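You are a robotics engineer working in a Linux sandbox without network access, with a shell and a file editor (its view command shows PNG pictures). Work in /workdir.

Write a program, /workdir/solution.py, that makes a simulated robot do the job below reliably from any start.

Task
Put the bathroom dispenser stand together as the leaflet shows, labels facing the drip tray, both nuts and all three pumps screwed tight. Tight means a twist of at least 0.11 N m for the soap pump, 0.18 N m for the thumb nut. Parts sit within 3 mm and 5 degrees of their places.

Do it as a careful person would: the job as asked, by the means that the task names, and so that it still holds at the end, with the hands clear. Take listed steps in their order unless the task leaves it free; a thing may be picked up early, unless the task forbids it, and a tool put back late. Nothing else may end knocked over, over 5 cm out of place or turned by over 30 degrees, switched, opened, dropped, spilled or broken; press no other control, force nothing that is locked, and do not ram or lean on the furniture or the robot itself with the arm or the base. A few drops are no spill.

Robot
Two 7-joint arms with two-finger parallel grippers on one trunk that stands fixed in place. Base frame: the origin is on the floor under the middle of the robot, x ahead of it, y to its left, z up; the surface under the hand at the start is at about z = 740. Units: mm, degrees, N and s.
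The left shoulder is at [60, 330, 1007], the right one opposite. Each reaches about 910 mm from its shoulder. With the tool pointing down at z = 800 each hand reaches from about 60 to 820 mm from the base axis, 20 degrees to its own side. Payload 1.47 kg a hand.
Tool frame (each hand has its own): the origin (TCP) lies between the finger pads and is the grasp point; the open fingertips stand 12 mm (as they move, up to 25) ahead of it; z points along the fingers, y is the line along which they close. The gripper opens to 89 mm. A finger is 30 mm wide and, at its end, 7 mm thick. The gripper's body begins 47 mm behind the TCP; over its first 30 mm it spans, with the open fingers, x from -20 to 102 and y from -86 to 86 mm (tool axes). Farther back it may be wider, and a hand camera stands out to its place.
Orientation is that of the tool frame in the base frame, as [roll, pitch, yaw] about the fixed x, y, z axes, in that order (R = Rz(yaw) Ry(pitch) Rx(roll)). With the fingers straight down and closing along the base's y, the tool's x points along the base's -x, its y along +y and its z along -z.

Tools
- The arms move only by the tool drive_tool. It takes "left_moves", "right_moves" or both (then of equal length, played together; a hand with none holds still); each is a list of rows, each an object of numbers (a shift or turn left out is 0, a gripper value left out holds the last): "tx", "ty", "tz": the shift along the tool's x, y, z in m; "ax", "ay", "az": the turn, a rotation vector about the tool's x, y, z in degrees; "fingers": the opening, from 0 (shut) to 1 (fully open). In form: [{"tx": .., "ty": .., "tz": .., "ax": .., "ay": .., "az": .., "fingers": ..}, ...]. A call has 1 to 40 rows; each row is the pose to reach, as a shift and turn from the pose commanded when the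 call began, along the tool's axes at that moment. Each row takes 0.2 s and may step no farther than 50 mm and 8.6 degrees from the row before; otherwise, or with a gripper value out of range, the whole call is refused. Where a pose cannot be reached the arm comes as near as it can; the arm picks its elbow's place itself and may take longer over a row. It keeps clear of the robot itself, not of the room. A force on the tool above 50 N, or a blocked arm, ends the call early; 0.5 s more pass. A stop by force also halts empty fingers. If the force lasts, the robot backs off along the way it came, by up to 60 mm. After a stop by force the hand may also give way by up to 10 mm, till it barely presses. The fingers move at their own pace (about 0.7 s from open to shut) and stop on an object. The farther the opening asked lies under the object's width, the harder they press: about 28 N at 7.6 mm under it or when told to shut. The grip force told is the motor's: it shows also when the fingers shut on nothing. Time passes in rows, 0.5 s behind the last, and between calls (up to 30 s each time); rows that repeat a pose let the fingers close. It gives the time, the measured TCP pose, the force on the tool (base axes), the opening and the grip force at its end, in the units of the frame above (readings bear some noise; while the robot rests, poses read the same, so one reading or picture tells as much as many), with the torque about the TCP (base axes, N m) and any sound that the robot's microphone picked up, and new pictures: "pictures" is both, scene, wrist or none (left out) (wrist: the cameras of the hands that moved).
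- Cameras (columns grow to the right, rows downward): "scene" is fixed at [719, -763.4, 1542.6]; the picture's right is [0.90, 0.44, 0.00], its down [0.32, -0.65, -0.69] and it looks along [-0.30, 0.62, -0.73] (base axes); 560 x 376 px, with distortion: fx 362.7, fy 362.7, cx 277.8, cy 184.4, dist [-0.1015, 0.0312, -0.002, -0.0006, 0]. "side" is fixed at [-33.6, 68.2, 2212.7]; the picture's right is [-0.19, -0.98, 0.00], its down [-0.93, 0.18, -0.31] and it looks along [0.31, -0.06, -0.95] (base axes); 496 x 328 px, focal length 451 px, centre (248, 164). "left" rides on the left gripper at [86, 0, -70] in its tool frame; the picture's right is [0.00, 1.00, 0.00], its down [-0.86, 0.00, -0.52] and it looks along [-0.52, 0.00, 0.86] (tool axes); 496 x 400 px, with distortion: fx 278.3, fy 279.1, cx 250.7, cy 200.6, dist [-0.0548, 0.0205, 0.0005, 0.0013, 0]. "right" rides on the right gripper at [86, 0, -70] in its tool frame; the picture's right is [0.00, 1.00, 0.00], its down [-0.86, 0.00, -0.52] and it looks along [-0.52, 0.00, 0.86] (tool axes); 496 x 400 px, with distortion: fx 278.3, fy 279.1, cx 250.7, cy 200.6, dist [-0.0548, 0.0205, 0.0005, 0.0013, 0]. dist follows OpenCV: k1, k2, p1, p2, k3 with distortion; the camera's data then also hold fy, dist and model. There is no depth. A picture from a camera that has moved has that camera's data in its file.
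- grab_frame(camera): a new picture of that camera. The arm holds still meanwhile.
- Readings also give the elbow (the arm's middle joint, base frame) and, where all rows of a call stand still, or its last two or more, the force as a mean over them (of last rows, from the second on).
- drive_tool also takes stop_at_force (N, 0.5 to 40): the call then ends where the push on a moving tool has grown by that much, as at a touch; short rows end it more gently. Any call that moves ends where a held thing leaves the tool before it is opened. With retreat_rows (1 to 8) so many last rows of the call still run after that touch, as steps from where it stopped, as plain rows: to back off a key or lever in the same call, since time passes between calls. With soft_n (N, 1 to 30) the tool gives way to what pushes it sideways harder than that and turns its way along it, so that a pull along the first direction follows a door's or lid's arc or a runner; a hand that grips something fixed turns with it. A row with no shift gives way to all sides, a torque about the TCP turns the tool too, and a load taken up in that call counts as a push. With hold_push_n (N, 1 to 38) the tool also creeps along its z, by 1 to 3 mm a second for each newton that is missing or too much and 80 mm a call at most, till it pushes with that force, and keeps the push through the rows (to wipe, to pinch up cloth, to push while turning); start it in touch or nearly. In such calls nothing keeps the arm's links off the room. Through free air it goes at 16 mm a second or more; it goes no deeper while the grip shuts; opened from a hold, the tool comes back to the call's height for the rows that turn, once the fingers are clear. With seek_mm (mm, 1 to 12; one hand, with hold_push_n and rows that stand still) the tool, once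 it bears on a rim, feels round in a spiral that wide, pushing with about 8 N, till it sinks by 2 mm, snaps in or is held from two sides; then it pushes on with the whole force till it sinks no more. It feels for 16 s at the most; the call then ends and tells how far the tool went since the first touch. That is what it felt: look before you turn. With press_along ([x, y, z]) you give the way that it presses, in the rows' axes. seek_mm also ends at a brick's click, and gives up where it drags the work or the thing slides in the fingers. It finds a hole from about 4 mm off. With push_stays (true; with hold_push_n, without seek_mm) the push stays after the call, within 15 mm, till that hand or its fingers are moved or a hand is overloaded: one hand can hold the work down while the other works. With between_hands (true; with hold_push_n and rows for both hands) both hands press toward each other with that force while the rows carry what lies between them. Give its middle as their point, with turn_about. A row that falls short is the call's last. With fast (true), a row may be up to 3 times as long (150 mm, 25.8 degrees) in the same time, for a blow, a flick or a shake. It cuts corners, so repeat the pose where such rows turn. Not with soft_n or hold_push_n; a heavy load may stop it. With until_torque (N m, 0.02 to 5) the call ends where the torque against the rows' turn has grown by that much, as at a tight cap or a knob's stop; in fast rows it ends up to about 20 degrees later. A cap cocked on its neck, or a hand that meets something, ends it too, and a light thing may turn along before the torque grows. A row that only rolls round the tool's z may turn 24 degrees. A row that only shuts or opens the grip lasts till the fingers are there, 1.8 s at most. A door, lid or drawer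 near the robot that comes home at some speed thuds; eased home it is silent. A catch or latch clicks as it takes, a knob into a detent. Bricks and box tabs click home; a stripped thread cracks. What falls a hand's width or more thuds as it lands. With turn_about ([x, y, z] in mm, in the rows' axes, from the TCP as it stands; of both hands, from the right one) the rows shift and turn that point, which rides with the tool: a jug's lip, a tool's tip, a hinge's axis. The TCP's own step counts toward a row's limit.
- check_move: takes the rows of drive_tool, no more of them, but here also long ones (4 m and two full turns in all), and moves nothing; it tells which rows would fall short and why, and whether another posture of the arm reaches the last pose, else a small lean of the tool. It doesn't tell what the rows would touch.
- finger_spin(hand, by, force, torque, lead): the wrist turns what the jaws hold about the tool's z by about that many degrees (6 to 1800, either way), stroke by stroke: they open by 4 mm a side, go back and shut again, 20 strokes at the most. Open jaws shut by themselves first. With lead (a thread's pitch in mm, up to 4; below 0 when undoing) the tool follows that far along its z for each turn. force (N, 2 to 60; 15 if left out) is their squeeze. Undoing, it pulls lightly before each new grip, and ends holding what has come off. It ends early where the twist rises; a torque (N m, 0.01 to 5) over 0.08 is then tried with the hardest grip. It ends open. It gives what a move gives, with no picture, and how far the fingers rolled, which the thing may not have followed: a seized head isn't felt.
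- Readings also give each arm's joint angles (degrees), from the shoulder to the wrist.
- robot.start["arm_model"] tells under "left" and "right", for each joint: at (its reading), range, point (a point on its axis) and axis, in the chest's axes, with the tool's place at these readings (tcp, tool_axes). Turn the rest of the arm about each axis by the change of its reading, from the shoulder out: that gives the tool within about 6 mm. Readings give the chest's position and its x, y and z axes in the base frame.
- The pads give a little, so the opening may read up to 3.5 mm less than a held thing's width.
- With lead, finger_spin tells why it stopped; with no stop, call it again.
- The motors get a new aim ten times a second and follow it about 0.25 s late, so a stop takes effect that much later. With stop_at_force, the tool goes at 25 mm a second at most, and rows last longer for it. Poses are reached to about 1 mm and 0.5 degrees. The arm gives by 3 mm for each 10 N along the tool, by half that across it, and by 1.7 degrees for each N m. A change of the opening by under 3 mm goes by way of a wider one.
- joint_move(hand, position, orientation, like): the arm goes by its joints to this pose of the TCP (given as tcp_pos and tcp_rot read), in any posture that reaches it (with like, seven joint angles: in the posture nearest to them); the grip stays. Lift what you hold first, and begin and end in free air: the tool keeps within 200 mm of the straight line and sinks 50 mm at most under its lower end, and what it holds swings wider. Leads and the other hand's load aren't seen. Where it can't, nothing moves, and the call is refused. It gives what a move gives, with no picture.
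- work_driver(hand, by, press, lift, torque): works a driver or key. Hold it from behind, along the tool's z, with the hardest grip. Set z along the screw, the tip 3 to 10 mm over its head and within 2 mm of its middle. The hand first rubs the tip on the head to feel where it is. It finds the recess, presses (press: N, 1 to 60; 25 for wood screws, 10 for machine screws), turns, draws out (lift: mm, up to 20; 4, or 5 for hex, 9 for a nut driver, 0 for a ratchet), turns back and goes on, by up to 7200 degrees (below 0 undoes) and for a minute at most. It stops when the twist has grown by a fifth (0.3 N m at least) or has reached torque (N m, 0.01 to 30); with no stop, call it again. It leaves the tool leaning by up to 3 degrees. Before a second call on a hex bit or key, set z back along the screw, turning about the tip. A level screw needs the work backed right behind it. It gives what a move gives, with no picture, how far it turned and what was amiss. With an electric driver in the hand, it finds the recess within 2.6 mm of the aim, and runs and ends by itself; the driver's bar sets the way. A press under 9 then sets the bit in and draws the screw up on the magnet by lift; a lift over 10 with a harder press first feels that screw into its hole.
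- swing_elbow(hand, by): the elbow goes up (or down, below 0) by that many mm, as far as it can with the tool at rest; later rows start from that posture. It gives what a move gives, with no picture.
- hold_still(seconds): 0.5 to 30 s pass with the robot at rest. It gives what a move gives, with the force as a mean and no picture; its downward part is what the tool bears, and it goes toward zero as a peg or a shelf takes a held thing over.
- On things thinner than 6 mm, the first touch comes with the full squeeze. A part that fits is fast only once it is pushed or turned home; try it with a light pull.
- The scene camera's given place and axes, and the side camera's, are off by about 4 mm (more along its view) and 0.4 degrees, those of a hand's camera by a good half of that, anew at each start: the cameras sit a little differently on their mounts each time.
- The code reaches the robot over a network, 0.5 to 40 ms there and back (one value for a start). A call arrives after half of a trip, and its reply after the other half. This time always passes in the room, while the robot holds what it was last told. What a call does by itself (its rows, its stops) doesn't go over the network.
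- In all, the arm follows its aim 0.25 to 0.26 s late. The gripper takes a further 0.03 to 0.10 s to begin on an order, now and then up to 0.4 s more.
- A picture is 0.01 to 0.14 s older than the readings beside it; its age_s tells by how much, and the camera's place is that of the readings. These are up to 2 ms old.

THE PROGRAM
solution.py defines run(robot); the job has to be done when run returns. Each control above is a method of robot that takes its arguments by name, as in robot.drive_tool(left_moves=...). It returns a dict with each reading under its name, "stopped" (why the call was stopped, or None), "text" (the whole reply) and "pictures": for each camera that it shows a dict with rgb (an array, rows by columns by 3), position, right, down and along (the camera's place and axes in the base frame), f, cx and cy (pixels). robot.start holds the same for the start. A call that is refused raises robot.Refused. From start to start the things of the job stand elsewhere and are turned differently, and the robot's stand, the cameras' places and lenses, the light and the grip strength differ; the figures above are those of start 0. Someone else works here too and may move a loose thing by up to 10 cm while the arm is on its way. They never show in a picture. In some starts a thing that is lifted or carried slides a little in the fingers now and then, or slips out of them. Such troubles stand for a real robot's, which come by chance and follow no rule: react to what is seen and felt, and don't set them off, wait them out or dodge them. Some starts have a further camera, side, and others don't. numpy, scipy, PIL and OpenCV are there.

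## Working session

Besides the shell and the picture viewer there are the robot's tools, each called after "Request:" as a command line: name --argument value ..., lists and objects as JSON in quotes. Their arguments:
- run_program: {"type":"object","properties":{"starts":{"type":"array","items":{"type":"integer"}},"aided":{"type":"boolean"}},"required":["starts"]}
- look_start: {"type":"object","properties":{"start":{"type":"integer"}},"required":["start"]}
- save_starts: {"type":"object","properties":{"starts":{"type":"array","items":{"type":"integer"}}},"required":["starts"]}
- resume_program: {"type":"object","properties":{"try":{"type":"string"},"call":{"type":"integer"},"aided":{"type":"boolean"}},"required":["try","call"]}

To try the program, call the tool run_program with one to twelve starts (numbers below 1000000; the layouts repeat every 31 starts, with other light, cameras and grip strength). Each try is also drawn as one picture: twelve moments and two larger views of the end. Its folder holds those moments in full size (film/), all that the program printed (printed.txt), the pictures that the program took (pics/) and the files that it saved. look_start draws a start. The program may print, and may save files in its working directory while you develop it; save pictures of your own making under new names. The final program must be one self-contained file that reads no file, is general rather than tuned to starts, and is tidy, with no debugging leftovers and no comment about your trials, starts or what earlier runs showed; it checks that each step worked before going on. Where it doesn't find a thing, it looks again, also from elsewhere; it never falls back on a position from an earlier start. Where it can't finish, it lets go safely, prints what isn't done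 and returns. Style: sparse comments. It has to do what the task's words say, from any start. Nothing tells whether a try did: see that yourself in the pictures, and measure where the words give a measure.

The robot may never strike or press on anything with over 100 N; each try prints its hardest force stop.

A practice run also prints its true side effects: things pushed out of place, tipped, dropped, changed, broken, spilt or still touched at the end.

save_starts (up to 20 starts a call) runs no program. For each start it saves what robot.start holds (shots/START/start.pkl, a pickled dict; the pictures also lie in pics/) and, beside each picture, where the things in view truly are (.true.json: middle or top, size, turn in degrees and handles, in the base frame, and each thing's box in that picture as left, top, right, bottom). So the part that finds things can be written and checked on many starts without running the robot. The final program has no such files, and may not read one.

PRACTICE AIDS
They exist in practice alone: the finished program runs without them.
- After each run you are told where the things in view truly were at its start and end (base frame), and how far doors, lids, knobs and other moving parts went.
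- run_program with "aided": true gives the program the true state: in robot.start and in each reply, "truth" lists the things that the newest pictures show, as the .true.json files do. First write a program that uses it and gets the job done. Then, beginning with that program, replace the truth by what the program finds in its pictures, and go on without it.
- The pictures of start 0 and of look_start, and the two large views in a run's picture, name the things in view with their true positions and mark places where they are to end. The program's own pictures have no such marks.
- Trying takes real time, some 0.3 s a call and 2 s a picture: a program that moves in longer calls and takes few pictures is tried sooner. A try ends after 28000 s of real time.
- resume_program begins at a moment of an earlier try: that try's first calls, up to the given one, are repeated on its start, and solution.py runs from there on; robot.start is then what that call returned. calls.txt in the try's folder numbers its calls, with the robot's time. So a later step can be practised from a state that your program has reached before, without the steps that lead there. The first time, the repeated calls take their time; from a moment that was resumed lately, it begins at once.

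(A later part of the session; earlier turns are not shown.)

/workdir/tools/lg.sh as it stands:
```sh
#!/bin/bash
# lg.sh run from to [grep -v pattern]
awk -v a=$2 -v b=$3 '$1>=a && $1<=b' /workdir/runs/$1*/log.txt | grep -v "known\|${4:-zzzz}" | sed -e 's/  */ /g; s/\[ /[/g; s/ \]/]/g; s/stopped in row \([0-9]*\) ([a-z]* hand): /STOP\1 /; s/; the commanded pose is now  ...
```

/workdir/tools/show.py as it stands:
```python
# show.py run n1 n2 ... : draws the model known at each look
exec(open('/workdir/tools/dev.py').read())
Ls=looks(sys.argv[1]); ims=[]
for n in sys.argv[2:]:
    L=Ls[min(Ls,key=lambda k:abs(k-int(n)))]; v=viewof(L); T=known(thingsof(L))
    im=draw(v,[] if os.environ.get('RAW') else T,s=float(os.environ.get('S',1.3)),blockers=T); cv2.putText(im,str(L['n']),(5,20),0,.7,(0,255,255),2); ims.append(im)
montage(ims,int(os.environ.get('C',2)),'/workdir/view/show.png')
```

Request:
run_program --starts '[60,44,37,34]' --aided true

```text
start 60: the program ran to its end; ended at 174 s after 76 calls; force stops 0; side effects: none; picture: runs/025_start60/film.png
truly, at the start (base frame, mm): dispenser stand middle [480.0, -104.0, 803.0], turned -85.0 degrees; shampoo bottle middle [395.0, 117.0, 798.0], turned -71.0 degrees; conditioner bottle middle [476.0, 238.0, 798.0], turned -136.0 degrees; body wash bottle middle [369.0, -166.0, 798.0], turned -7.0 degrees; lock bar middle [595.0, 262.0, 757.0], turned -86.0 degrees; drip tray middle [404.0, -509.0, 748.0], turned -75.0 degrees; soap pump middle [621.0, -19.0, 752.0], turned -8.0 degrees; soap pump middle [385.0, -297.0, 758.0], turned 133.0 degrees; soap pump middle [785.0, -349.0, 758.0], turned -75.0 degrees; thumb nut middle [590.0, -85.0, 749.0], turned 93.0 degrees; thumb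 nut middle [309.0, -340.0, 749.0], turned 140.0 degrees; bar rest middle [595.0, 262.0, 747.0], turned -86.0 degrees; pump holder middle [648.0, -445.0, 779.0], turned -69.0 degrees
truly, at the end (base frame, mm): dispenser stand middle [480.0, -104.0, 803.0], turned -85.0 degrees; shampoo bottle middle [395.0, 117.0, 798.0], turned -71.0 degrees; conditioner bottle middle [476.0, 238.0, 798.0], turned -136.0 degrees; body wash bottle middle [369.0, -166.0, 798.0], turned -7.0 degrees; lock bar middle [595.0, 262.0, 757.0], turned -86.0 degrees; drip tray middle [446.0, -108.0, 763.0], turned -84.0 degrees; soap pump middle [621.0, -19.0, 752.0], turned -8.0 degrees; soap pump middle [385.0, -297.0, 758.0], turned 133.0 degrees; soap pump middle [785.0, -349.0, 758.0], turned -75.0 degrees; thumb nut middle [590.0, -85.0, 749.0], turned 93.0 degrees; thumb nut middle [309.0, -340.0, 749.0], turned 140.0 degrees
the drip tray slipped
the drip tray cannot be taken
the drip tray cannot be taken
the drip tray cannot be taken
the drip tray cannot be taken
the drip tray cannot be taken
Not done: drip tray, shampoo, conditioner, body wash, lock bar, thumb nut 1, thumb nut 2, pump of the shampoo, pump of the conditioner, pump of the body wash
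0:89 34:0 34:72 t174 cpu101

start 44: the program ran to its end; ended at 181 s after 85 calls; force stops 0; side effects: none; picture: runs/025_start44/film.png
truly, at the start (base frame, mm): dispenser stand middle [518.0, 25.0, 803.0], turned -149.0 degrees; shampoo bottle middle [525.0, 349.0, 798.0], turned 11.0 degrees; conditioner bottle middle [497.0, 436.0, 798.0], turned 91.0 degrees; body wash bottle middle [761.0, 88.0, 798.0], turned 126.0 degrees; lock bar middle [605.0, 302.0, 757.0], turned -91.0 degrees; drip tray middle [476.0, -202.0, 748.0], turned -92.0 degrees; soap pump middle [721.0, -282.0, 758.0], turned -47.0 degrees; soap pump middle [496.0, -369.0, 758.0], turned 164.0 degrees; soap pump middle [572.0, -251.0, 758.0], turned 4.0 degrees; thumb nut middle [852.0, -296.0, 749.0], turned 108.0 degrees; thumb nut middle [415.0, -166.0, 749.0], turned -15.0 degrees; pump holder middle [652.0, -266.0, 779.0], turned -88.0 degrees; bar rest middle [605.0, 302.0, 747.0], turned -91.0 degrees
truly, at the end (base frame, mm): dispenser stand middle [518.0, 25.0, 803.0], turned -149.0 degrees; shampoo bottle middle [525.0, 349.0, 798.0], turned 11.0 degrees; conditioner bottle middle [497.0, 436.0, 798.0], turned 91.0 degrees; body wash bottle middle [761.0, 88.0, 798.0], turned 126.0 degrees; lock bar middle [605.0, 302.0, 757.0], turned -91.0 degrees; drip tray middle [502.0, 51.0, 760.0], turned 31.0 degrees; soap pump middle [721.0, -282.0, 758.0], turned -47.0 degrees; soap pump middle [496.0, -369.0, 758.0], turned 164.0 degrees; soap pump middle [572.0, -251.0, 758.0], turned 4.0 degrees; thumb nut middle [852.0, -296.0, 749.0], turned 108.0 degrees; thumb nut middle [415.0, -166.0, 749.0], turned -15.0 degrees
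the drip tray slipped
the drip tray cannot be taken
the drip tray cannot be taken
the drip tray cannot be taken
the drip tray cannot be taken
the drip tray cannot be taken
Not done: drip tray, shampoo, conditioner, body wash, lock bar, thumb nut 1, thumb nut 2, pump of the shampoo, pump of the conditioner, pump of the body wash
0:91 35:0 35:77 t181 cpu106

start 37: the program ran to its end; ended at 475 s after 290 calls; force stops 0; side effects: none; picture: runs/025_start37/film.png
truly, at the start (base frame, mm): dispenser stand middle [556.0, -100.0, 803.0], turned 84.0 degrees; shampoo bottle middle [491.0, 403.0, 798.0], turned 69.0 degrees; conditioner bottle middle [442.0, 114.0, 798.0], turned -150.0 degrees; body wash bottle middle [604.0, 104.0, 798.0], turned 110.0 degrees; lock bar middle [623.0, 308.0, 757.0], turned -84.0 degrees; drip tray middle [431.0, -134.0, 748.0], turned -92.0 degrees; soap pump middle [667.0, -32.0, 758.0], turned 19.0 degrees; soap pump middle [794.0, -413.0, 758.0], turned 82.0 degrees; soap pump middle [500.0, -393.0, 752.0], turned 22.0 degrees; thumb nut middle [705.0, 54.0, 749.0], turned 124.0 degrees; thumb nut middle [668.0, -174.0, 749.0], turned -13.0 degrees
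truly, at the end (base frame, mm): dispenser stand middle [543.0, -102.0, 803.0], turned 78.0 degrees; shampoo bottle middle [506.0, -165.0, 810.0], turned 79.0 degrees; conditioner bottle middle [520.0, -97.0, 810.0], turned 78.0 degrees; body wash bottle middle [536.0, -29.0, 810.0], turned 78.0 degrees; lock bar middle [522.0, -98.0, 851.0], turned -102.0 degrees; drip tray middle [571.0, -107.0, 760.0], turned -102.0 degrees; soap pump middle [667.0, -32.0, 758.0], turned 19.0 degrees; soap pump middle [794.0, -413.0, 758.0], turned 82.0 degrees; soap pump middle [500.0, -393.0, 752.0], turned 22.0 degrees; thumb nut middle [705.0, 54.0, 749.0], turned 124.0 degrees; thumb nut middle [496.0, -220.0, 868.0], turned 148.0 degrees
the right arm was stopped on its way
the thumb nut is not all the way down
the fingers missed the thumb nut
the fingers missed the thumb nut
the fingers missed the thumb nut
the fingers missed the thumb nut
the fingers missed the thumb nut
Not done: thumb nut 1, thumb nut 2, pump of the shampoo, pump of the conditioner, pump of the body wash
0:92 35:0 35:32 53:31 72:69 113:37 134:27 156:180 t475 cpu102

start 34: the program ran to its end; ended at 935 s after 552 calls; force stops 0; side effects: none; picture: runs/025_start34/film.png
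truly, at the start (base frame, mm): dispenser stand middle [614.0, 58.0, 803.0], turned -87.0 degrees; shampoo bottle middle [593.0, 260.0, 798.0], turned -12.0 degrees; conditioner bottle middle [449.0, 212.0, 798.0], turned 42.0 degrees; body wash bottle middle [454.0, 87.0, 798.0], turned -162.0 degrees; lock bar middle [655.0, 413.0, 757.0], turned -91.0 degrees; drip tray middle [519.0, -321.0, 748.0], turned -99.0 degrees; soap pump middle [804.0, 244.0, 759.0], turned -91.0 degrees; soap pump middle [714.0, -19.0, 758.0], turned 77.0 degrees; soap pump middle [574.0, -380.0, 752.0], turned -7.0 degrees; thumb nut middle [498.0, -24.0, 749.0], turned 34.0 degrees; thumb nut middle [817.0, -226.0, 749.0], turned -93.0 degrees
truly, at the end (base frame, mm): dispenser stand middle [614.0, 58.0, 803.0], turned -87.0 degrees; shampoo bottle middle [633.0, 129.0, 810.0], turned -87.0 degrees; conditioner bottle middle [635.0, 59.0, 810.0], turned -87.0 degrees; body wash bottle middle [639.0, -11.0, 810.0], turned -87.0 degrees; lock bar middle [636.0, 60.0, 851.0], turned -87.0 degrees; drip tray middle [583.0, 56.0, 760.0], turned -87.0 degrees; soap pump middle [645.0, 58.0, 845.0], turned 87.0 degrees; soap pump middle [628.0, 138.0, 845.0], turned -150.0 degrees; soap pump middle [645.0, -4.0, 845.0], turned 140.0 degrees; thumb nut middle [629.0, 185.0, 863.0], turned 11.0 degrees; thumb nut middle [642.0, -66.0, 863.0], turned -177.0 degrees
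0:90 35:0 35:37 55:38 77:43 101:34 124:32 143:109 214:184 331:127 407:114 480:121 t935 cpu126
```

View /workdir/runs/025_start34/film.png

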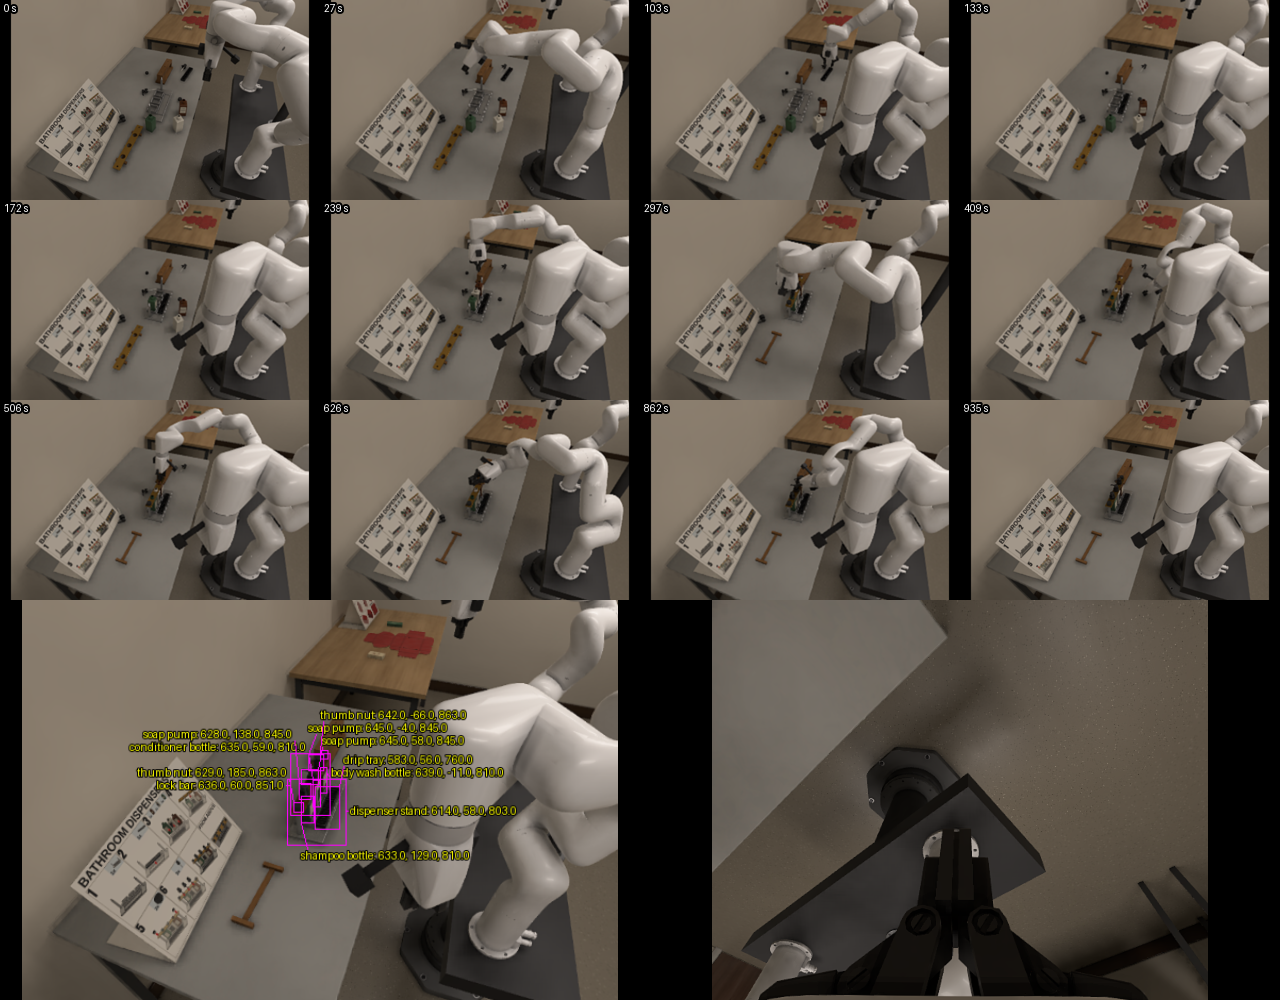

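```bash
cd /workdir; W=200 tools/lg.sh 025_start34 360 407 "edge_supp\|shade_supp"
```

```text
 360 629.9 > l d1 [-0.1 1.2 0.5 0.2 0.4 0.2] {f6} @[621.6 117.2 950.4] q[58 32 -18 102 -72 74 130] F[-0.1 0 -1] T[-0.02, 0.02, 0.01] w31.3
 361 630.6 > l d1 [0.2 0 -0.2 -0.4 -0.3 0.2] {f6} @[621.3 117.3 950] q[58 32 -18 102 -73 74 130] F[-0.6 0 -0.1] T[0.0, 0.01, -0.02] w31.3
 362 633.7 > l d3 [-61.1 -1 15.3 0.3 -0.1 -0.3] {f6} @[620.6 119.2 887.3] q[56 39 -17 101 -72 72 136] F[0.4 0.8 -0.9] T[0.0, -0.01, 0.02] w31.3
 363 634.4 > l d1 [0.1 1.9 -1 -0.3 0 0.5] {f6} @[621.6 116.5 887.9] q[56 39 -17 101 -72 72 135] F[0.4 -0.3 0.2] T[-0.01, 0.03, -0.02] w31.3
 364 635.1 > l d1 [-3.1 -1.9 1.7 0.3 0 -0.5] {f6} @[620.3 118.7 884.3] q[57 39 -17 102 -73 71 137] F[0.8 -0.4 0.8] T[0.0, 0.01, 0.03] w31.3
 365 635.9 > l d1 [0.3 1.7 -0.4 0.2 0 0.4] {f6} @[621.4 116.6 884.8] q[56 39 -17 101 -72 72 136] F[0.3 -1.2 0] T[0.0, -0.03, 0.0] w31.3
 366 636.6 > l d1 [0 -0.1 0.3 -0.5 0.2 -0.2] {f6} @[621.3 116.8 884.6] q[57 39 -17 101 -73 72 136] F[-0.6 0.6 -0.5] T[0.01, -0.01, -0.01] w31.3
 367 638.0 > l d4 [-13.4 0 3.4 0 0 0] {f6} @[621.2 116.9 878.9] q[57 40 -17 101 -73 72 137] F[-0.3 0.1 0.6] T[0.04, 0.0, -0.01] w31.3 STOP4  changed by as much as was asked; the commanded pose now lie
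 367 638.0 = lower True 
 368 638.9 > l d1 [0 0 0 0 0 0] @[620.9 117.9 878.8] q[57 40 -17 101 -73 72 137] F[-0.1 -0.2 -0.7] T[0.03, -0.04, 0.0] w39.6
 369 640.0 > l d3 [0.9 -0.1 -60 0 0 0] @[582.7 74.5 893.9] q[61 38 -15 100 -69 78 136] F[-0.1 -0.2 -0.1] T[0.0, 0.0, 0.01] w39.6
 369 640.0 = put soap pump [627.7 136.8 851] yaw-147.7 | true [626.0, 140.0, 954.0] -149.0 1 err[1.7 -3.2 -103] 
 369 640.0 = bring soap pump [627.7 136.8 851] yaw-147.7 | true [626.0, 140.0, 954.0] -149.0 1 err[1.7 -3.2 -103] cpu14
 369 640.0 sits soap pump [627.7 136.8 851] yaw-147.7 | true [626.0, 140.0, 954.0] -149.0 1 err[1.7 -3.2 -103] 10
 370 640.0 look left [549.7 40.4 995.1]
 370 640.0 best_fit 0.60 soap pump [627.3 137.5 850.8] yaw-151.6 | true [627.0, 138.0, 851.0] -149.0 0 err[0.3 -0.5 -0.2]
 370 640.0 = sits True soap pump [627.3 137.5 850.8] yaw-151.6 | true [627.0, 138.0, 851.0] -149.0 0 err[0.3 -0.5 -0.2] 
 370 640.0 screw soap pump [627.3 137.5 850.8] yaw-151.6 | true [627.0, 138.0, 851.0] -149.0 0 err[0.3 -0.5 -0.2]
 371 644.7 > l d18 [55.7 -0.8 62.7 46.6 -65.4 -59.8] @[633.1 130.7 933] q[28 29 -12 84 6 68 134] F[-0.2 1.1 0.4] T[0.0, 0.01, 0.01] w45.8
 372 647.1 > l d2 [-0.1 0 46 0 0 0] {f6} @[632.3 130 886.4] q[28 31 -11 89 7 61 133] F[-0.5 0.3 0.5] T[-0.01, 0.0, 0.02] w45.8
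 373 647.8 > l d1 [-0.2 -0.8 3.2 0 0 0] {f6} @[631 130 882.3] q[28 31 -11 89 7 60 133] F[-0.1 -0.6 0.4] T[-0.01, 0.01, 0.02] w45.8
 374 648.9 > l d1 [0 0 0 0 0 0] @[632.3 129.8 883.9] q[28 31 -11 89 7 61 133] F[-0.8 -0.2 2.8] T[0.01, 0.05, 0.03] w31.9
 375 652.3 > l d13 [0 0 0 0 0 282.7] {'hp': 4, 'ut': 0.13} @[631.6 129 881.7] q[-9 36 36 89 -23 63 -132] F[0.6 0.3 3] T[0.02, -0.02, 0.01] w31.9
 376 653.2 > l d1 [0 0 0 0 0 0] @[631.6 129.7 879] q[-9 36 36 89 -23 63 -131] F[-0.6 0.5 0.1] T[-0.03, -0.02, 0.02] w45.7
 377 654.2 > l d2 [0 -0.1 -46 0 0 0] @[631.6 130.1 924.7] q[-9 33 38 85 -21 68 -132] F[0.4 -0.4 -0.1] T[-0.01, -0.01, 0.02] w45.7
 378 656.3 > l d8 [0 0 0 0 0 -180] @[632.5 130.6 925.6] q[14 28 7 86 -3 66 37] F[-0.2 0.4 -0.3] T[0.0, 0.04, 0.0] w45.7
 379 658.4 > l d2 [0.2 -0.5 40.5 0.1 0 0] {f6} @[631.5 130.2 885.3] q[14 30 6 89 -3 60 37] F[0.6 0.1 0.4] T[0.0, -0.02, -0.01] w45.7
 380 659.9 > l d1 [0 0 0 0 0 0] @[631.7 130 886.6] q[14 30 6 89 -3 60 37] F[-0.3 -0.4 -0.1] T[-0.01, 0.02, 0.01] w32.2
 381 662.2 > l d8 [0 0 0 0 0 179.6] {'hp': 4, 'ut': 0.13} @[632 129.6 884.9] q[-9 36 37 88 -23 64 -131] F[-0.6 0.4 3.3] T[0.02, 0.07, 0.02] w32.2
 382 663.2 > l d1 [0 0 0 0 0 0] @[631.8 130 882.9] q[-9 36 37 88 -23 63 -131] F[-0.5 -0.9 -0.5] T[0.01, 0.01, -0.02] w46.0
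 383 664.1 > l d2 [0 -0.2 -46 0 0 0] @[631.8 130.4 927.6] q[-9 33 38 85 -21 69 -132] F[0.2 0.5 -0.8] T[-0.03, -0.02, 0.01] w46.0
 384 666.2 > l d8 [0 0 0 0 0 -180] @[632.6 130.7 929.2] q[14 28 7 85 -3 66 37] F[-0.4 -0.3 0.6] T[-0.02, 0.01, 0.03] w46.0
 385 668.5 > l d2 [-0.3 -0.1 43.7 0.2 0 0] {f6} @[631.1 129.8 885.9] q[14 30 7 89 -4 61 38] F[0.4 0.9 0.2] T[0.02, -0.01, -0.01] w46.0
 386 669.2 > l d1 [0.5 0.4 2.6 0 0 0] {f6} @[631.8 130.3 883.5] q[14 31 7 89 -4 61 38] F[0.4 -0.5 -0.4] T[0.01, -0.05, 0.01] w46.0
 387 670.2 > l d1 [0 0 0 0 0 0] @[631.8 130.1 883.3] q[14 31 7 89 -4 61 38] F[0.2 0.5 -0.8] T[0.04, 0.01, -0.03] w31.8
 388 672.5 > l d8 [0 0 0 0 0 180.1] {'hp': 4, 'ut': 0.13} @[632.2 129.5 881.5] q[-10 36 38 89 -24 63 -131] F[-0.7 -1.3 2.9] T[-0.2, 0.02, 0.01] w31.8
 389 673.5 > l d1 [0 0 0 0 0 0] @[631.9 130.2 879.1] q[-9 36 37 89 -24 63 -131] F[0.3 0.2 -0.9] T[0.04, -0.01, -0.02] w46.2
 390 674.4 > l d2 [-0.1 -0.2 -46 0 0 0] @[631.3 130.6 923.9] q[-9 34 38 85 -22 69 -132] F[0.1 0.1 -0.1] T[0.04, -0.04, -0.01] w46.2
 391 676.5 > l d8 [0 0 0 0 0 -180] @[631.8 129.8 924.9] q[14 29 7 85 -4 66 38] F[0 0.6 -0.7] T[-0.01, -0.02, 0.0] w46.2
 392 678.7 > l d2 [-0.6 -0.3 40.3 0.2 -0.1 0] {f6} @[631 130.3 885.3] q[14 31 7 89 -4 61 38] F[-0.6 0.2 0.7] T[-0.01, 0.02, -0.03] w46.2
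 393 679.4 > l d1 [0.4 0.8 1.8 0 0 0] {f6} @[631.7 130 882.7] q[14 31 7 89 -4 61 38] F[-0.6 0.9 0.1] T[0.02, 0.04, 0.01] w46.2
 394 680.5 > l d1 [0 0 0 0 0 0] @[631.6 129.7 882.8] q[14 31 7 89 -4 61 38] F[1 0.2 0.2] T[0.0, 0.0, -0.02] w32.1
 395 682.1 > l d8 [0 0 0 0 0 180] {'hp': 4, 'ut': 0.13} @[632 129.4 881.5] q[4 32 19 89 -12 61 -33] F[-0.6 -0.8 -0.5] T[0.03, 0.02, -0.18] w31.3 STOP5 the torque grew by the amount asked
 395 682.1 tighten
 396 683.2 > l d3 [0 0 0 0 0 3.5] @[632.5 129.9 881.5] q[4 32 20 88 -12 62 -36] F[-0.3 0.9 0.7] T[-0.01, -0.01, 0.02] w31.3
 397 685.1 > l d3 [0 0 0 0 0 3.5] @[632.4 129.7 881.8] q[3 33 20 88 -13 62 -39] F[-0.3 -0.4 0.6] T[-0.05, 0.06, 0.01] w31.3
 398 686.3 > l d3 [0 0 0 0 0 3.5] @[632.2 129.7 882.1] q[3 33 21 88 -13 62 -42] F[-0.1 -0.9 -0.8] T[-0.01, 0.03, 0.15] w31.3
 399 687.4 > l d3 [0 0 0 0 0 3.5] @[632 130 882] q[2 33 22 89 -13 62 -45] F[0 -2.6 -1] T[-0.07, -0.03, 0.16] w31.3
 400 688.5 > l d3 [0 0 0 0 0 3.5] @[632.7 130.4 882.3] q[2 33 22 88 -14 62 -49] F[-1.9 0.2 0.7] T[-0.04, 0.1, 0.25] w31.4
 401 689.6 > l d3 [0 0 0 0 0 3.5] @[632.7 130 882.2] q[1 33 23 88 -14 62 -52] F[-0.5 -2.2 -0.5] T[-0.06, -0.02, 0.41] w31.4
 401 689.6 = tighten True 
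 402 691.3 > l d1 [0 0 0 0 0 0] @[632.5 130.7 880.8] q[1 33 23 89 -14 61 -52] F[0.5 0.4 -0.2] T[0.05, 0.02, 0.0] w45.5
 403 692.3 > l d1 [0 0 0 0 0 0] @[632.6 130.6 880.9] q[1 33 23 89 -14 61 -52] F[0 0.5 0.4] T[0.0, 0.02, 0.01] w31.6
 404 693.0 > l d1 [0 0 0 0 0 -3.5] @[632.7 130.1 880.9] q[2 33 22 89 -14 61 -49] F[-0.3 -0.8 0.3] T[-0.05, -0.04, -0.02] w31.6
 405 693.9 > l d1 [0 0 0 0 0 0] @[632.7 130.2 880.9] q[2 33 22 88 -14 62 -49] F[0.5 -0.5 0.1] T[0.03, 0.02, -0.03] w45.4
 406 695.2 > l d3 [-0.4 0 -60 0 0 0] @[631.2 130.5 941.9] q[2 30 23 83 -12 70 -50] F[0.6 0 -0.5] T[0.0, 0.0, -0.01] w45.4
 406 695.2 = screw soap pump [630 138.5 850.8] yaw-169.5 | true [627.0, 138.0, 851.0] -149.0 0 err[3 0.5 -0.2] 
 406 695.2 sits soap pump [630 138.5 850.8] yaw-169.5 | true [627.0, 138.0, 851.0] -149.0 0 err[3 0.5 -0.2] 15
 407 695.2 look left [652.1 45.8 1011.8]
 407 695.2 best_fit 0.60 soap pump [629 137.5 845.2] yaw-159.9 | true [628.0, 138.0, 845.0] -150.0 0 err[1 -0.5 0.2]
 407 695.2 = sits True soap pump [629 137.5 845.2] yaw-159.9 | true [628.0, 138.0, 845.0] -150.0 0 err[1 -0.5 0.2] 
 407 695.2 = fasten cpu15
 407 695.2 fasten 43.00
 407 695.2 bring soap pump [797.1 240.8 770.3] yaw45.9 tilt102.8 | true [804.0, 244.0, 759.0] -91.0 102 err[-6.9 -3.2 11.3]
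 407 695.2 = plan_step soap pump [797.1 240.8 770.3] yaw45.9 tilt102.8 | true [804.0, 244.0, 759.0] -91.0 102 err[-6.9 -3.2 11.3] 
```

```bash
cd /workdir; grep "= sits\| screw soap\|= tighten\|T\[.*\] w3[12]" runs/025_start34/log.txt | awk '$1>=440' | grep "sits\|screw\|tighten\|3\.5\]" | sed -e 's/  */ /g' | sed -e 's/> . drive3.*F\[/F[/' | cut -c1-140; W=190 tools/lg.sh 025_start60 36 66 "edge_supp\|shade_supp"
```

```text
 469 797.0 F[0.5 1.3 0.2] T[0.05, 0.05, 0.0] w31.7
 470 798.9 F[-1.1 -0.7 0.5] T[-0.08, -0.01, -0.01] w31.7
 471 800.1 F[ 0.3 0.3 -1.1] T[0.0, 0.02, 0.17] w31.7
 472 801.2 F[-0.5 0.9 -0.6] T[0.03, 0.01, 0.15] w31.7
 473 803.1 F[ 0.3 0.2 -0.3] T[0.01, 0.01, 0.22] w31.7
 474 804.2 F[-1.1 0.3 -0.7] T[0.03, -0.01, 0.22] w31.7
 474 804.2 = tighten True 
 477 807.4 > l drive1 [ 0. 0. 0. 0. 0. -3.5] @[634.2 59.1 882.7] q[18 37 10 79 -6 65 12] F[-0.5 0.1 0.3] T[0.04, 0.02, 0.01] w31.7
 480 809.4 = sits True soap pump [644.5 58.1 845.8] yaw86.6 tilt0.0 | true [645.0, 58.0, 845.0] 87.0 0 err[-0.5 0.1 0.8] 
 506 864.2 = sits True soap pump [644.7 -3.7 850.7] yaw140.2 tilt0.0 | true [646.0, -3.0, 851.0] 140.0 0 err[-1.3 -0.7 -0.3] 
 506 864.2 screw soap pump [644.7 -3.7 850.7] yaw140.2 tilt0.0 | true [646.0, -3.0, 851.0] 140.0 0 err[-1.3 -0.7 -0.3]
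 511 875.5 > r drive8 [ 0. 0. 0. 0. 0. 166.4] {'hold_push_n': 4, 'until_torque': 0.13} @[638.9 -10.7 882.4] q[ 26 43 4 69 -3 68 147] F[-0.2 
 539 917.0 F[ 0.6 0.5 -0.3] T[0.02, -0.02, -0.02] w31.8
 540 918.1 F[-0.1 0.9 0.3] T[0.03, -0.01, 0.02] w31.8
 541 920.0 F[-1.5 0.3 -1.5] T[-0.03, 0.08, 0.16] w31.8
 542 921.1 F[-0.4 0.5 -0.8] T[-0.02, 0.02, 0.13] w31.6
 543 922.3 F[-1.7 -0.6 -0.7] T[-0.01, 0.07, 0.15] w31.6
 544 923.4 F[-1.7 0.8 0.1] T[0.06, 0.08, 0.22] w31.6
 545 924.5 F[-2.4 0.2 -0.4] T[0.04, 0.12, 0.38] w31.6
 545 924.5 = tighten True 
 548 928.1 > r drive1 [ 0. 0. 0. 0. 0. -3.5] @[639.6 -11.3 885.4] q[ 21 44 13 67 -10 70 0] F[-1.5 -0.8 -0.7] T[-0.04, 0.01, 0.02] w31.6
 551 930.1 = sits True soap pump [645.3 -3.9 845.9] yaw140.3 tilt0.0 | true [645.0, -4.0, 845.0] 140.0 0 err[0.3 0.1 0.9] 
 36 101.8 > r d14 [-148.2 -388.6 130.5 8.2 19.8 44.4] @[401.7 -507.6 848.4] q[-23 -5 -5 144 -1 41 -132] F[0.5 0.1 0.5] T[-0.05, -0.03, -0.01] w47.7
 37 101.8 look right [377.6 -426.9 916.9]
 37 101.8 = confirm True drip tray [403.7 -508.9 748] yaw105.1 | true [404.0, -509.0, 748.0] -75.0 0 err[-0.3 0.1 0] 
 37 101.8 take drip tray [403.7 -508.9 748] yaw105.1 | true [404.0, -509.0, 748.0] -75.0 0 err[-0.3 0.1 0] pick(right w34 at[0 0 32.4] z[0 0 -1] lift[0 0 45])
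 38 105.8 > r d3 [-0.5 0.1 70 0 0 0] {f6} @[403.3 -510.4 776.6] q[-23 7 -5 146 1 28 -134] F[0.3 0.3 -0.3] T[0.01, 0.02, -0.01] w47.7
 39 106.5 > r d1 [1.3 0.7 4.2 0 0 0] {f6} @[403.9 -508.9 773.3] q[-23 7 -5 146 1 27 -134] F[0.2 -0.2 0.2] T[0.02, 0.02, 0.02] w47.7
 40 108.0 > r d1 [0 0 0 0 0 0] @[403.7 -508.8 773.1] q[-23 7 -5 146 1 27 -134] F[0 -0.8 0] T[-0.01, -0.04, 0.04] w33.8
 41 110.3 > r d2 [0 0 -45 0 0 0] {f14} @[403.4 -508.7 816.9] q[-22 0 -5 145 0 35 -133] F[0.2 -0.3 -0.3] T[-0.02, 0.0, 0.03] w33.8
 41 110.3 = take drip tray [403.4 -508.8 791.8] yaw105.1 | true [404.0, -509.0, 748.0] -75.0 0 err[-0.6 0.2 43.8] 
 41 110.3 put drip tray [403.4 -508.8 791.8] yaw105.1 | true [404.0, -509.0, 748.0] -75.0 0 err[-0.6 0.2 43.8] grasp([0 0 32.4] z[0.0, 0.0, -1.0]) place([448.5 -106.4 752] base=stand)
 42 114.5 > r d17 [375.7 147.6 -14.2 0 0 9.9] @[445.2 -105.6 831.4] q[1 9 30 132 -7 40 -60] F[0 -0.4 -0.4] T[0.02, -0.03, 0.03] w33.8
 43 114.5 look right [435 -21.8 899.7]
 43 114.5 = in_hand True drip tray [444.7 -105.7 805.8] yaw95.4 tilt1.1 | true [445.0, -106.0, 805.0] -85.0 0 err[-0.3 0.3 0.8] [0.1 -0.5 1.2] 
 43 114.5 = check_stand 
 44 115.6 > r d1 [0.2 0.9 2.9 0.6 -0.9 -0.1] @[448.6 -106.2 829.1] q[1 10 29 131 -8 41 -59] F[0 0.5 0.1] T[-0.02, 0.01, 0.01] w33.8
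 44 115.6 lower place([448.5 -106.4 752] base=stand) False
 45 117.2 > r d2 [0.4 0.3 28 0 0 0] {f6} @[448.4 -107.2 809.5] q[-2 13 32 132 -12 39 -57] F[0.4 0.2 0] T[0.0, -0.01, -0.01] w0.1 STOP2 the held thing left the tool
 45 117.2 = lower False 
 46 118.0 > r d1 [0.8 0.8 -20.1 0 0.1 0.2] @[449.1 -106.3 830.2] q[-2 10 33 131 -9 42 -58] F[0.1 -0.3 0.2] T[0.0, -0.01, 0.01] w0.1
 46 118.0 !! put the drip tray slipped
 46 118.0 !! bring the drip tray slipped
 46 118.0 !! install the drip tray slipped
 47 118.7 > r d1 [0 0 0 0 0 0] @[449.3 -105.9 830.3] q[-2 10 33 131 -9 42 -58] F[0.2 -0.5 0.4] T[-0.01, 0.0, -0.01] w0.1
 48 119.8 > r d3 [-1 -0.7 -69.8 0 0 0] @[449.4 -104.8 898] q[-4 2 34 127 -2 52 -64] F[-0.4 -0.6 0.3] T[-0.01, 0.0, -0.01] w0.1
 48 119.8 hunt drip tray None
 49 121.7 > r d5 [4.4 -3 -103.1 0.1 4.8 -24.7] @[446.1 -101.6 1002.5] q[-4 -6 31 117 8 69 -96] F[-0.4 -0.4 -0.2] T[0.02, -0.03, 0.01] w0.1
 50 121.7 look right [404.6 -33.9 1076.5]
 50 121.7 search 0 
 50 121.7 = spot False drip tray None 
 51 125.5 > r d6 [-18.3 -5.2 56.8 -2.2 0 29.9] @[450 -114.2 945] q[-5 -5 32 126 8 57 -67] F[-0.1 0.9 -0.4] T[0.02, -0.01, 0.01] w0.1
 52 125.5 look right [448.2 -34.9 1019.2]
 53 127.7 > r d7 [-79.2 -50.6 24.2 -10 29.3 28.7] @[398.8 -192.1 913.9] q[-2 -30 16 161 59 38 -91] F[0 1.2 0] T[-0.06, 0.01, 0.05] w0.1
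 54 127.7 look right [412.3 -164.1 1017.9]
 55 131.0 > r d13 [83.7 101.2 56.9 50.5 0 -74.5] @[536.9 -155.7 915.9] q[-1 31 15 85 15 90 -140] F[-0.1 0.4 0.4] T[0.0, 0.04, -0.02] w0.1
 56 131.0 look right [507.8 -141.6 1019.5]
 56 131.0 search 0.09 
 56 131.0 = spot False drip tray None cpu5
 57 141.1 > r d22 [188.5 -45 -48.7 -80.9 -1 126.3] @[402.5 -129.7 1060.9] q[10 -39 24 144 -2 46 33] F[0.4 -0.1 0.8] T[-0.06, 0.03, -0.01] w0.1
 58 141.1 look right [439.1 -127.5 1163.1]
 59 143.3 > r d8 [222.5 0 134.4 0 0 0] @[661.1 -129.4 1061.8] q[-2 10 25 101 -23 42 35] F[-0.9 -0.1 1.1] T[-0.02, -0.01, 0.01] w0.1
 60 143.3 look right [698.2 -127.4 1163.8]
 61 145.5 > r d8 [0 300 0 0 0 0] @[663.2 -430.7 1063.1] q[-25 4 15 108 7 37 -15] F[0.2 0.4 0.6] T[-0.01, -0.03, 0.0] w0.1
 62 145.5 look right [699.8 -428.4 1165.3]
 63 147.6 > r d7 [-222.5 10 -134.5 0 0 0] @[402.8 -440.4 1064.5] q[-28 -47 3 150 20 49 -35] F[-0.9 -0.2 -0.8] T[0.01, -0.01, -0.01] w0.1
 64 147.6 look right [439.2 -438.2 1166.8]
 65 149.9 > r d8 [-42 120 -129.9 -10.9 -29.8 39] @[300.3 -561 1150.6] q[-48 -26 3 111 1 94 -5] F[0.9 -0.2 -0.6] T[-0.01, 0.02, 0.0] w0.1
 66 153.1 > l d12 [-197.3 395.7 89.6 -10.9 29.8 39] @[402.8 132.5 1062.2] q[21 -37 14 144 -12 47 41] F[0.2 -0.2 0.7] T[0.04, -0.02, 0.0] w0.0
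```

```bash
cd /workdir; grep "= sits" runs/025_start34/log.txt | awk '$1>=420 && $1<460' | cut -c1-150; W=190 tools/lg.sh 025_start44 39 50 "edge_supp\|shade_supp"; W=190 tools/lg.sh 025_start37 39 53 "edge_supp\|shade_supp"; grep -h "left the tool" runs/024_*/log.txt | cut -c1-120
```

```text
 434  741.0   = sits True soap pump [643.8  59.  850.7] yaw88.0 tilt0.0 | true [645.0, 59.0, 851.0] 87.0 0 err[-1.2 -0.  -0.3]  
 39 106.2 > r d1 [0 -0.1 5.8 0 0 0] {f6} @[475.1 -201.7 772.8] q[23 14 -5 136 3 30 107] F[-0.5 0.3 -0.3] T[-0.01, -0.04, -0.01] w47.8
 40 107.3 > r d1 [0 0 0 0 0 0] @[475.1 -201.7 773] q[23 14 -5 136 3 30 107] F[-0.5 -0.2 -0.4] T[0.0, -0.01, 0.01] w33.9
 41 109.7 > r d2 [0 0 -45 0 0 0] {f14} @[475.7 -202.5 818.4] q[23 8 -6 135 1 38 108] F[0.4 0.7 1.1] T[-0.02, -0.01, 0.0] w33.9
 41 109.7 = take drip tray [475.7 -202.6 793.4] yaw87.8 tilt0.1 | true [476.0, -202.0, 748.0] -92.0 0 err[-0.3 -0.6 45.4] 
 41 109.7 put drip tray [475.7 -202.6 793.4] yaw87.8 tilt0.1 | true [476.0, -202.0, 748.0] -92.0 0 err[-0.3 -0.6 45.4] grasp([0 0 32.4] z[0.0, 0.0, -1.0]) place([501.5 51.4 752] base=stand)
 42 115.2 > r d23 [-254.1 -16.6 -15.8 0 0 -122.9] @[501.1 53.7 832.3] q[32 31 11 99 -7 51 15] F[-0.3 -0.7 0.3] T[-0.04, -0.02, 0.02] w31.4
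 43 115.2 look right [574.1 95.4 900.4]
 43 115.2 = in_hand True drip tray [502 53.5 777.6] yaw-149.5 tilt3.1 | true [502.0, 51.0, 760.0] 31.0 0 err[0 2.5 17.6] [0 0.5 30.2] 
 43 115.2 = check_stand 
 44 117.2 > r d4 [-3.6 -0.7 -26.1 -0.3 3.3 -0.1] @[501 53.4 832.3] q[32 31 11 99 -7 51 15] F[0 0.1 0] T[0.01, 0.04, -0.02] w0.1 STOP1 the held thing left the tool
 44 117.2 lower place([501.5 51.4 752] base=stand) False
 45 117.9 > r d1 [-4.3 1.2 1.7 -0.3 3.1 -0.3] {f6} @[497.1 50.3 831.3] q[32 28 11 104 -8 46 16] F[-0.5 0.1 0.1] T[-0.01, -0.03, 0.0] w0.1
 46 118.7 > r d1 [0.4 0.3 0.6 0 0 0] {f6} @[497.8 50.9 830.1] q[32 28 11 104 -8 46 16] F[0.3 -0.8 0] T[0.01, -0.03, 0.02] w0.1
 47 119.4 > r d1 [-0.1 0.4 -0.3 0 0 0] {f6} @[499.3 49.8 830.1] q[32 28 11 104 -8 46 16] F[0.7 -0.1 0.2] T[0.01, 0.0, 0.01] w0.1
 48 120.2 > r d1 [-0.7 -0.8 -0.4 0 0 0] {f6} @[497.4 50.4 830.6] q[32 28 11 104 -8 46 16] F[-0.2 0.2 -0.1] T[-0.03, -0.02, 0.01] w0.1
 49 120.9 > r d1 [0.1 0 5.1 0 0 0] {f6} @[497.3 50.5 825.6] q[32 29 10 104 -8 45 16] F[-0.9 -0.1 0.3] T[-0.03, 0.02, 0.01] w0.1
 50 121.7 > r d1 [0.3 0.4 0.1 0 0 0] {f6} @[498.4 50.8 826] q[32 29 10 104 -8 45 16] F[0.3 0 0.1] T[0.0, -0.01, 0.01] w0.1
 39 108.1 > r d1 [-0.4 0.7 2.9 0 0 0] {f6} @[430.9 -135.2 773.5] q[9 12 18 140 -8 29 -54] F[0.4 1 0.4] T[0.01, 0.0, -0.04] w47.8
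 40 108.8 > r d1 [0.8 -0.3 0.8 0 0 0] {f6} @[431.3 -133.7 773.7] q[9 12 18 140 -8 29 -54] F[0.3 -0.7 -0.1] T[-0.02, 0.0, -0.02] w47.8
 41 110.0 > r d1 [0 0 0 0 0 0] @[431.3 -133.7 773.8] q[9 12 18 140 -8 29 -54] F[-0.1 -0.4 -0.2] T[0.0, 0.0, 0.02] w33.9
 42 112.3 > r d2 [0 0 -45 0 0 0] {f14} @[430.8 -133.9 818.7] q[8 5 20 139 -3 36 -57] F[0.8 0.7 -0.2] T[-0.01, -0.01, 0.01] w33.9
 42 112.3 = take drip tray [430 -134.2 792.9] yaw87.7 | true [431.0, -134.0, 748.0] -92.0 0 err[-1 -0.2 44.9] 
 42 112.3 put drip tray [430 -134.2 792.9] yaw87.7 | true [431.0, -134.0, 748.0] -92.0 0 err[-1 -0.2 44.9] grasp([0 0 32.4] z[0.0, 0.0, -1.0]) place([586.7 -103.3 752] base=stand)
 43 115.3 > r d11 [36.4 154.5 -13.7 0 0 3.5] @[588.8 -104.4 831.3] q[9 30 16 101 -10 51 -54] F[-0.8 0.1 -0.3] T[-0.02, 0.03, 0.01] w33.9
 44 115.3 look right [599 -17.7 902.7]
 44 115.3 = in_hand True drip tray [588.6 -104.5 807.4] yaw83.9 tilt1.0 | true [589.0, -105.0, 806.0] -96.0 0 err[-0.4 0.5 1.4] [0 -0.1 -0.5] 
 44 115.3 = check_stand 
 45 116.4 > r d1 [0.6 0.2 4.5 0.2 -1 -0.1] @[588.1 -104.3 826.6] q[10 30 15 100 -11 51 -54] F[0.4 -0.3 0.7] T[0.02, -0.02, 0.0] w33.9
 45 116.4 lower place([586.7 -103.3 752] base=stand) False
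 46 118.0 > r d2 [0.5 0.1 28 0 0 0] {f6} @[588.3 -104.3 799.8] q[10 33 15 101 -12 48 -53] F[-0.1 -0.4 -0.6] T[-0.02, -0.01, -0.03] w33.9
 47 118.8 > r d1 [1.1 -1.1 -0.1 0 0 0] {f6} @[587 -102.9 799.6] q[11 33 15 102 -12 48 -53] F[0.5 -0.3 0.6] T[0.03, 0.03, -0.04] w33.9
 48 119.5 > r d1 [-1 1.1 5.1 0 0 0] {f6} @[588.3 -104.4 794.6] q[11 34 15 101 -12 47 -53] F[0.2 -0.3 0.2] T[0.02, -0.02, 0.02] w33.9
 49 120.2 > r d1 [1.2 -1.1 -0.2 0 0 0] {f6} @[586.9 -102.6 794.8] q[11 33 15 102 -12 47 -53] F[0 -0.1 -1.4] T[0.02, 0.02, 0.01] w33.9
 50 121.6 > r d5 [0.3 0.1 17.9 0 0 0] {f6} @[586.4 -101.5 790.7] q[11 34 15 102 -12 47 -53] F[-0.3 0.1 0.5] T[-0.01, 0.03, 0.04] w33.9 STOP4  changed by as much as was asked; the commanded p
 50 121.6 = lower True 
 51 122.5 > r d1 [0 0 0 0 0 0] @[585.5 -102 790.9] q[11 34 15 102 -12 47 -52] F[1.5 -1.3 0.4] T[-0.03, -0.03, 0.02] w41.8
 52 123.6 > r d3 [-1.2 -0.2 -60 0 0 0] @[586.4 -102.2 849.9] q[10 28 16 100 -10 54 -54] F[0.1 0.8 0.3] T[0.02, -0.03, 0.02] w41.8
 52 123.6 = put drip tray [586.7 -103.3 760] yaw84.2 | true [589.0, -105.0, 806.0] -96.0 0 err[-2.3 1.7 -46] 
 52 123.6 = bring drip tray [586.7 -103.3 760] yaw84.2 | true [589.0, -105.0, 806.0] -96.0 0 err[-2.3 1.7 -46] cpu3
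 52 123.6 sits drip tray [586.7 -103.3 760] yaw84.2 | true [589.0, -105.0, 806.0] -96.0 0 err[-2.3 1.7 -46]
 53 123.6 look right [596.6 -14.1 919.6]
 53 123.6 best_fit 0.66 drip tray [585.9 -103 760] yaw84.1 | true [587.0, -103.0, 760.0] -96.0 0 err[-1.1 0 0]
 53 123.6 = sits True drip tray [585.9 -103 760] yaw84.1 | true [587.0, -103.0, 760.0] -96.0 0 err[-1.1 0 0] 
 53 123.6 = install drip tray [585.9 -103 760] yaw84.1 | true [587.0, -103.0, 760.0] -96.0 0 err[-1.1 0 0] cpu3
 53 123.6 install shampoo [490.5 402.7 798.5] yaw-19.6 | true [491.0, 403.0, 798.0] 69.0 0 err[-0.5 -0.3 0.5]
 53 123.6 bring shampoo [490.5 402.7 798.5] yaw-19.6 | true [491.0, 403.0, 798.0] 69.0 0 err[-0.5 -0.3 0.5]
 53 123.6 read_label shampoo [490.5 402.7 798.5] yaw-19.6 | true [491.0, 403.0, 798.0] 69.0 0 err[-0.5 -0.3 0.5]
 53 123.6 = read_label shampoo [490.5 402.7 798.5] yaw70.4 | true [491.0, 403.0, 798.0] 69.0 0 err[-0.5 -0.3 0.5] 
 53 123.6 = plan_step shampoo [490.5 402.7 798.5] yaw70.4 | true [491.0, 403.0, 798.0] 69.0 0 err[-0.5 -0.3 0.5] 
 273  515.8     > l drive2 [ -0.  -0. -45.   0.  -0.  -0.] {'stop_at_force': 14} @[432.9 329.4 827. ] q[  2  -4  -2 148 
 176  290.8     > l drive27 [  8.  316.  -13.9  -0.    0.  159.4]  @[ 546.5  308.2 1003.6] q[-10   2  12 108  -1  70 -11
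 222  357.0     > l drive15 [262.8 217.7 -11.7   0.   -0.  -51.4]  @[514.1 -60.  999. ] q[25 26 20 78 -9 77 44] F[-1.4 -
```

```bash
cd /workdir; RAW=1 S=1.3 python3 tools/show.py 025_start60 37 43 50 54
```

```text
Traceback (most recent call last):
  File "/workdir/tools/show.py", line 5, in <module>
    L=Ls[min(Ls,key=lambda k:abs(k-int(n)))]; v=viewof(L); T=known(thingsof(L))
                                                                   ~~~~~~~~^^^
  File "<string>", line 60, in thingsof
AttributeError: property 'fitted' of 'Leaflet' object has no setter
```

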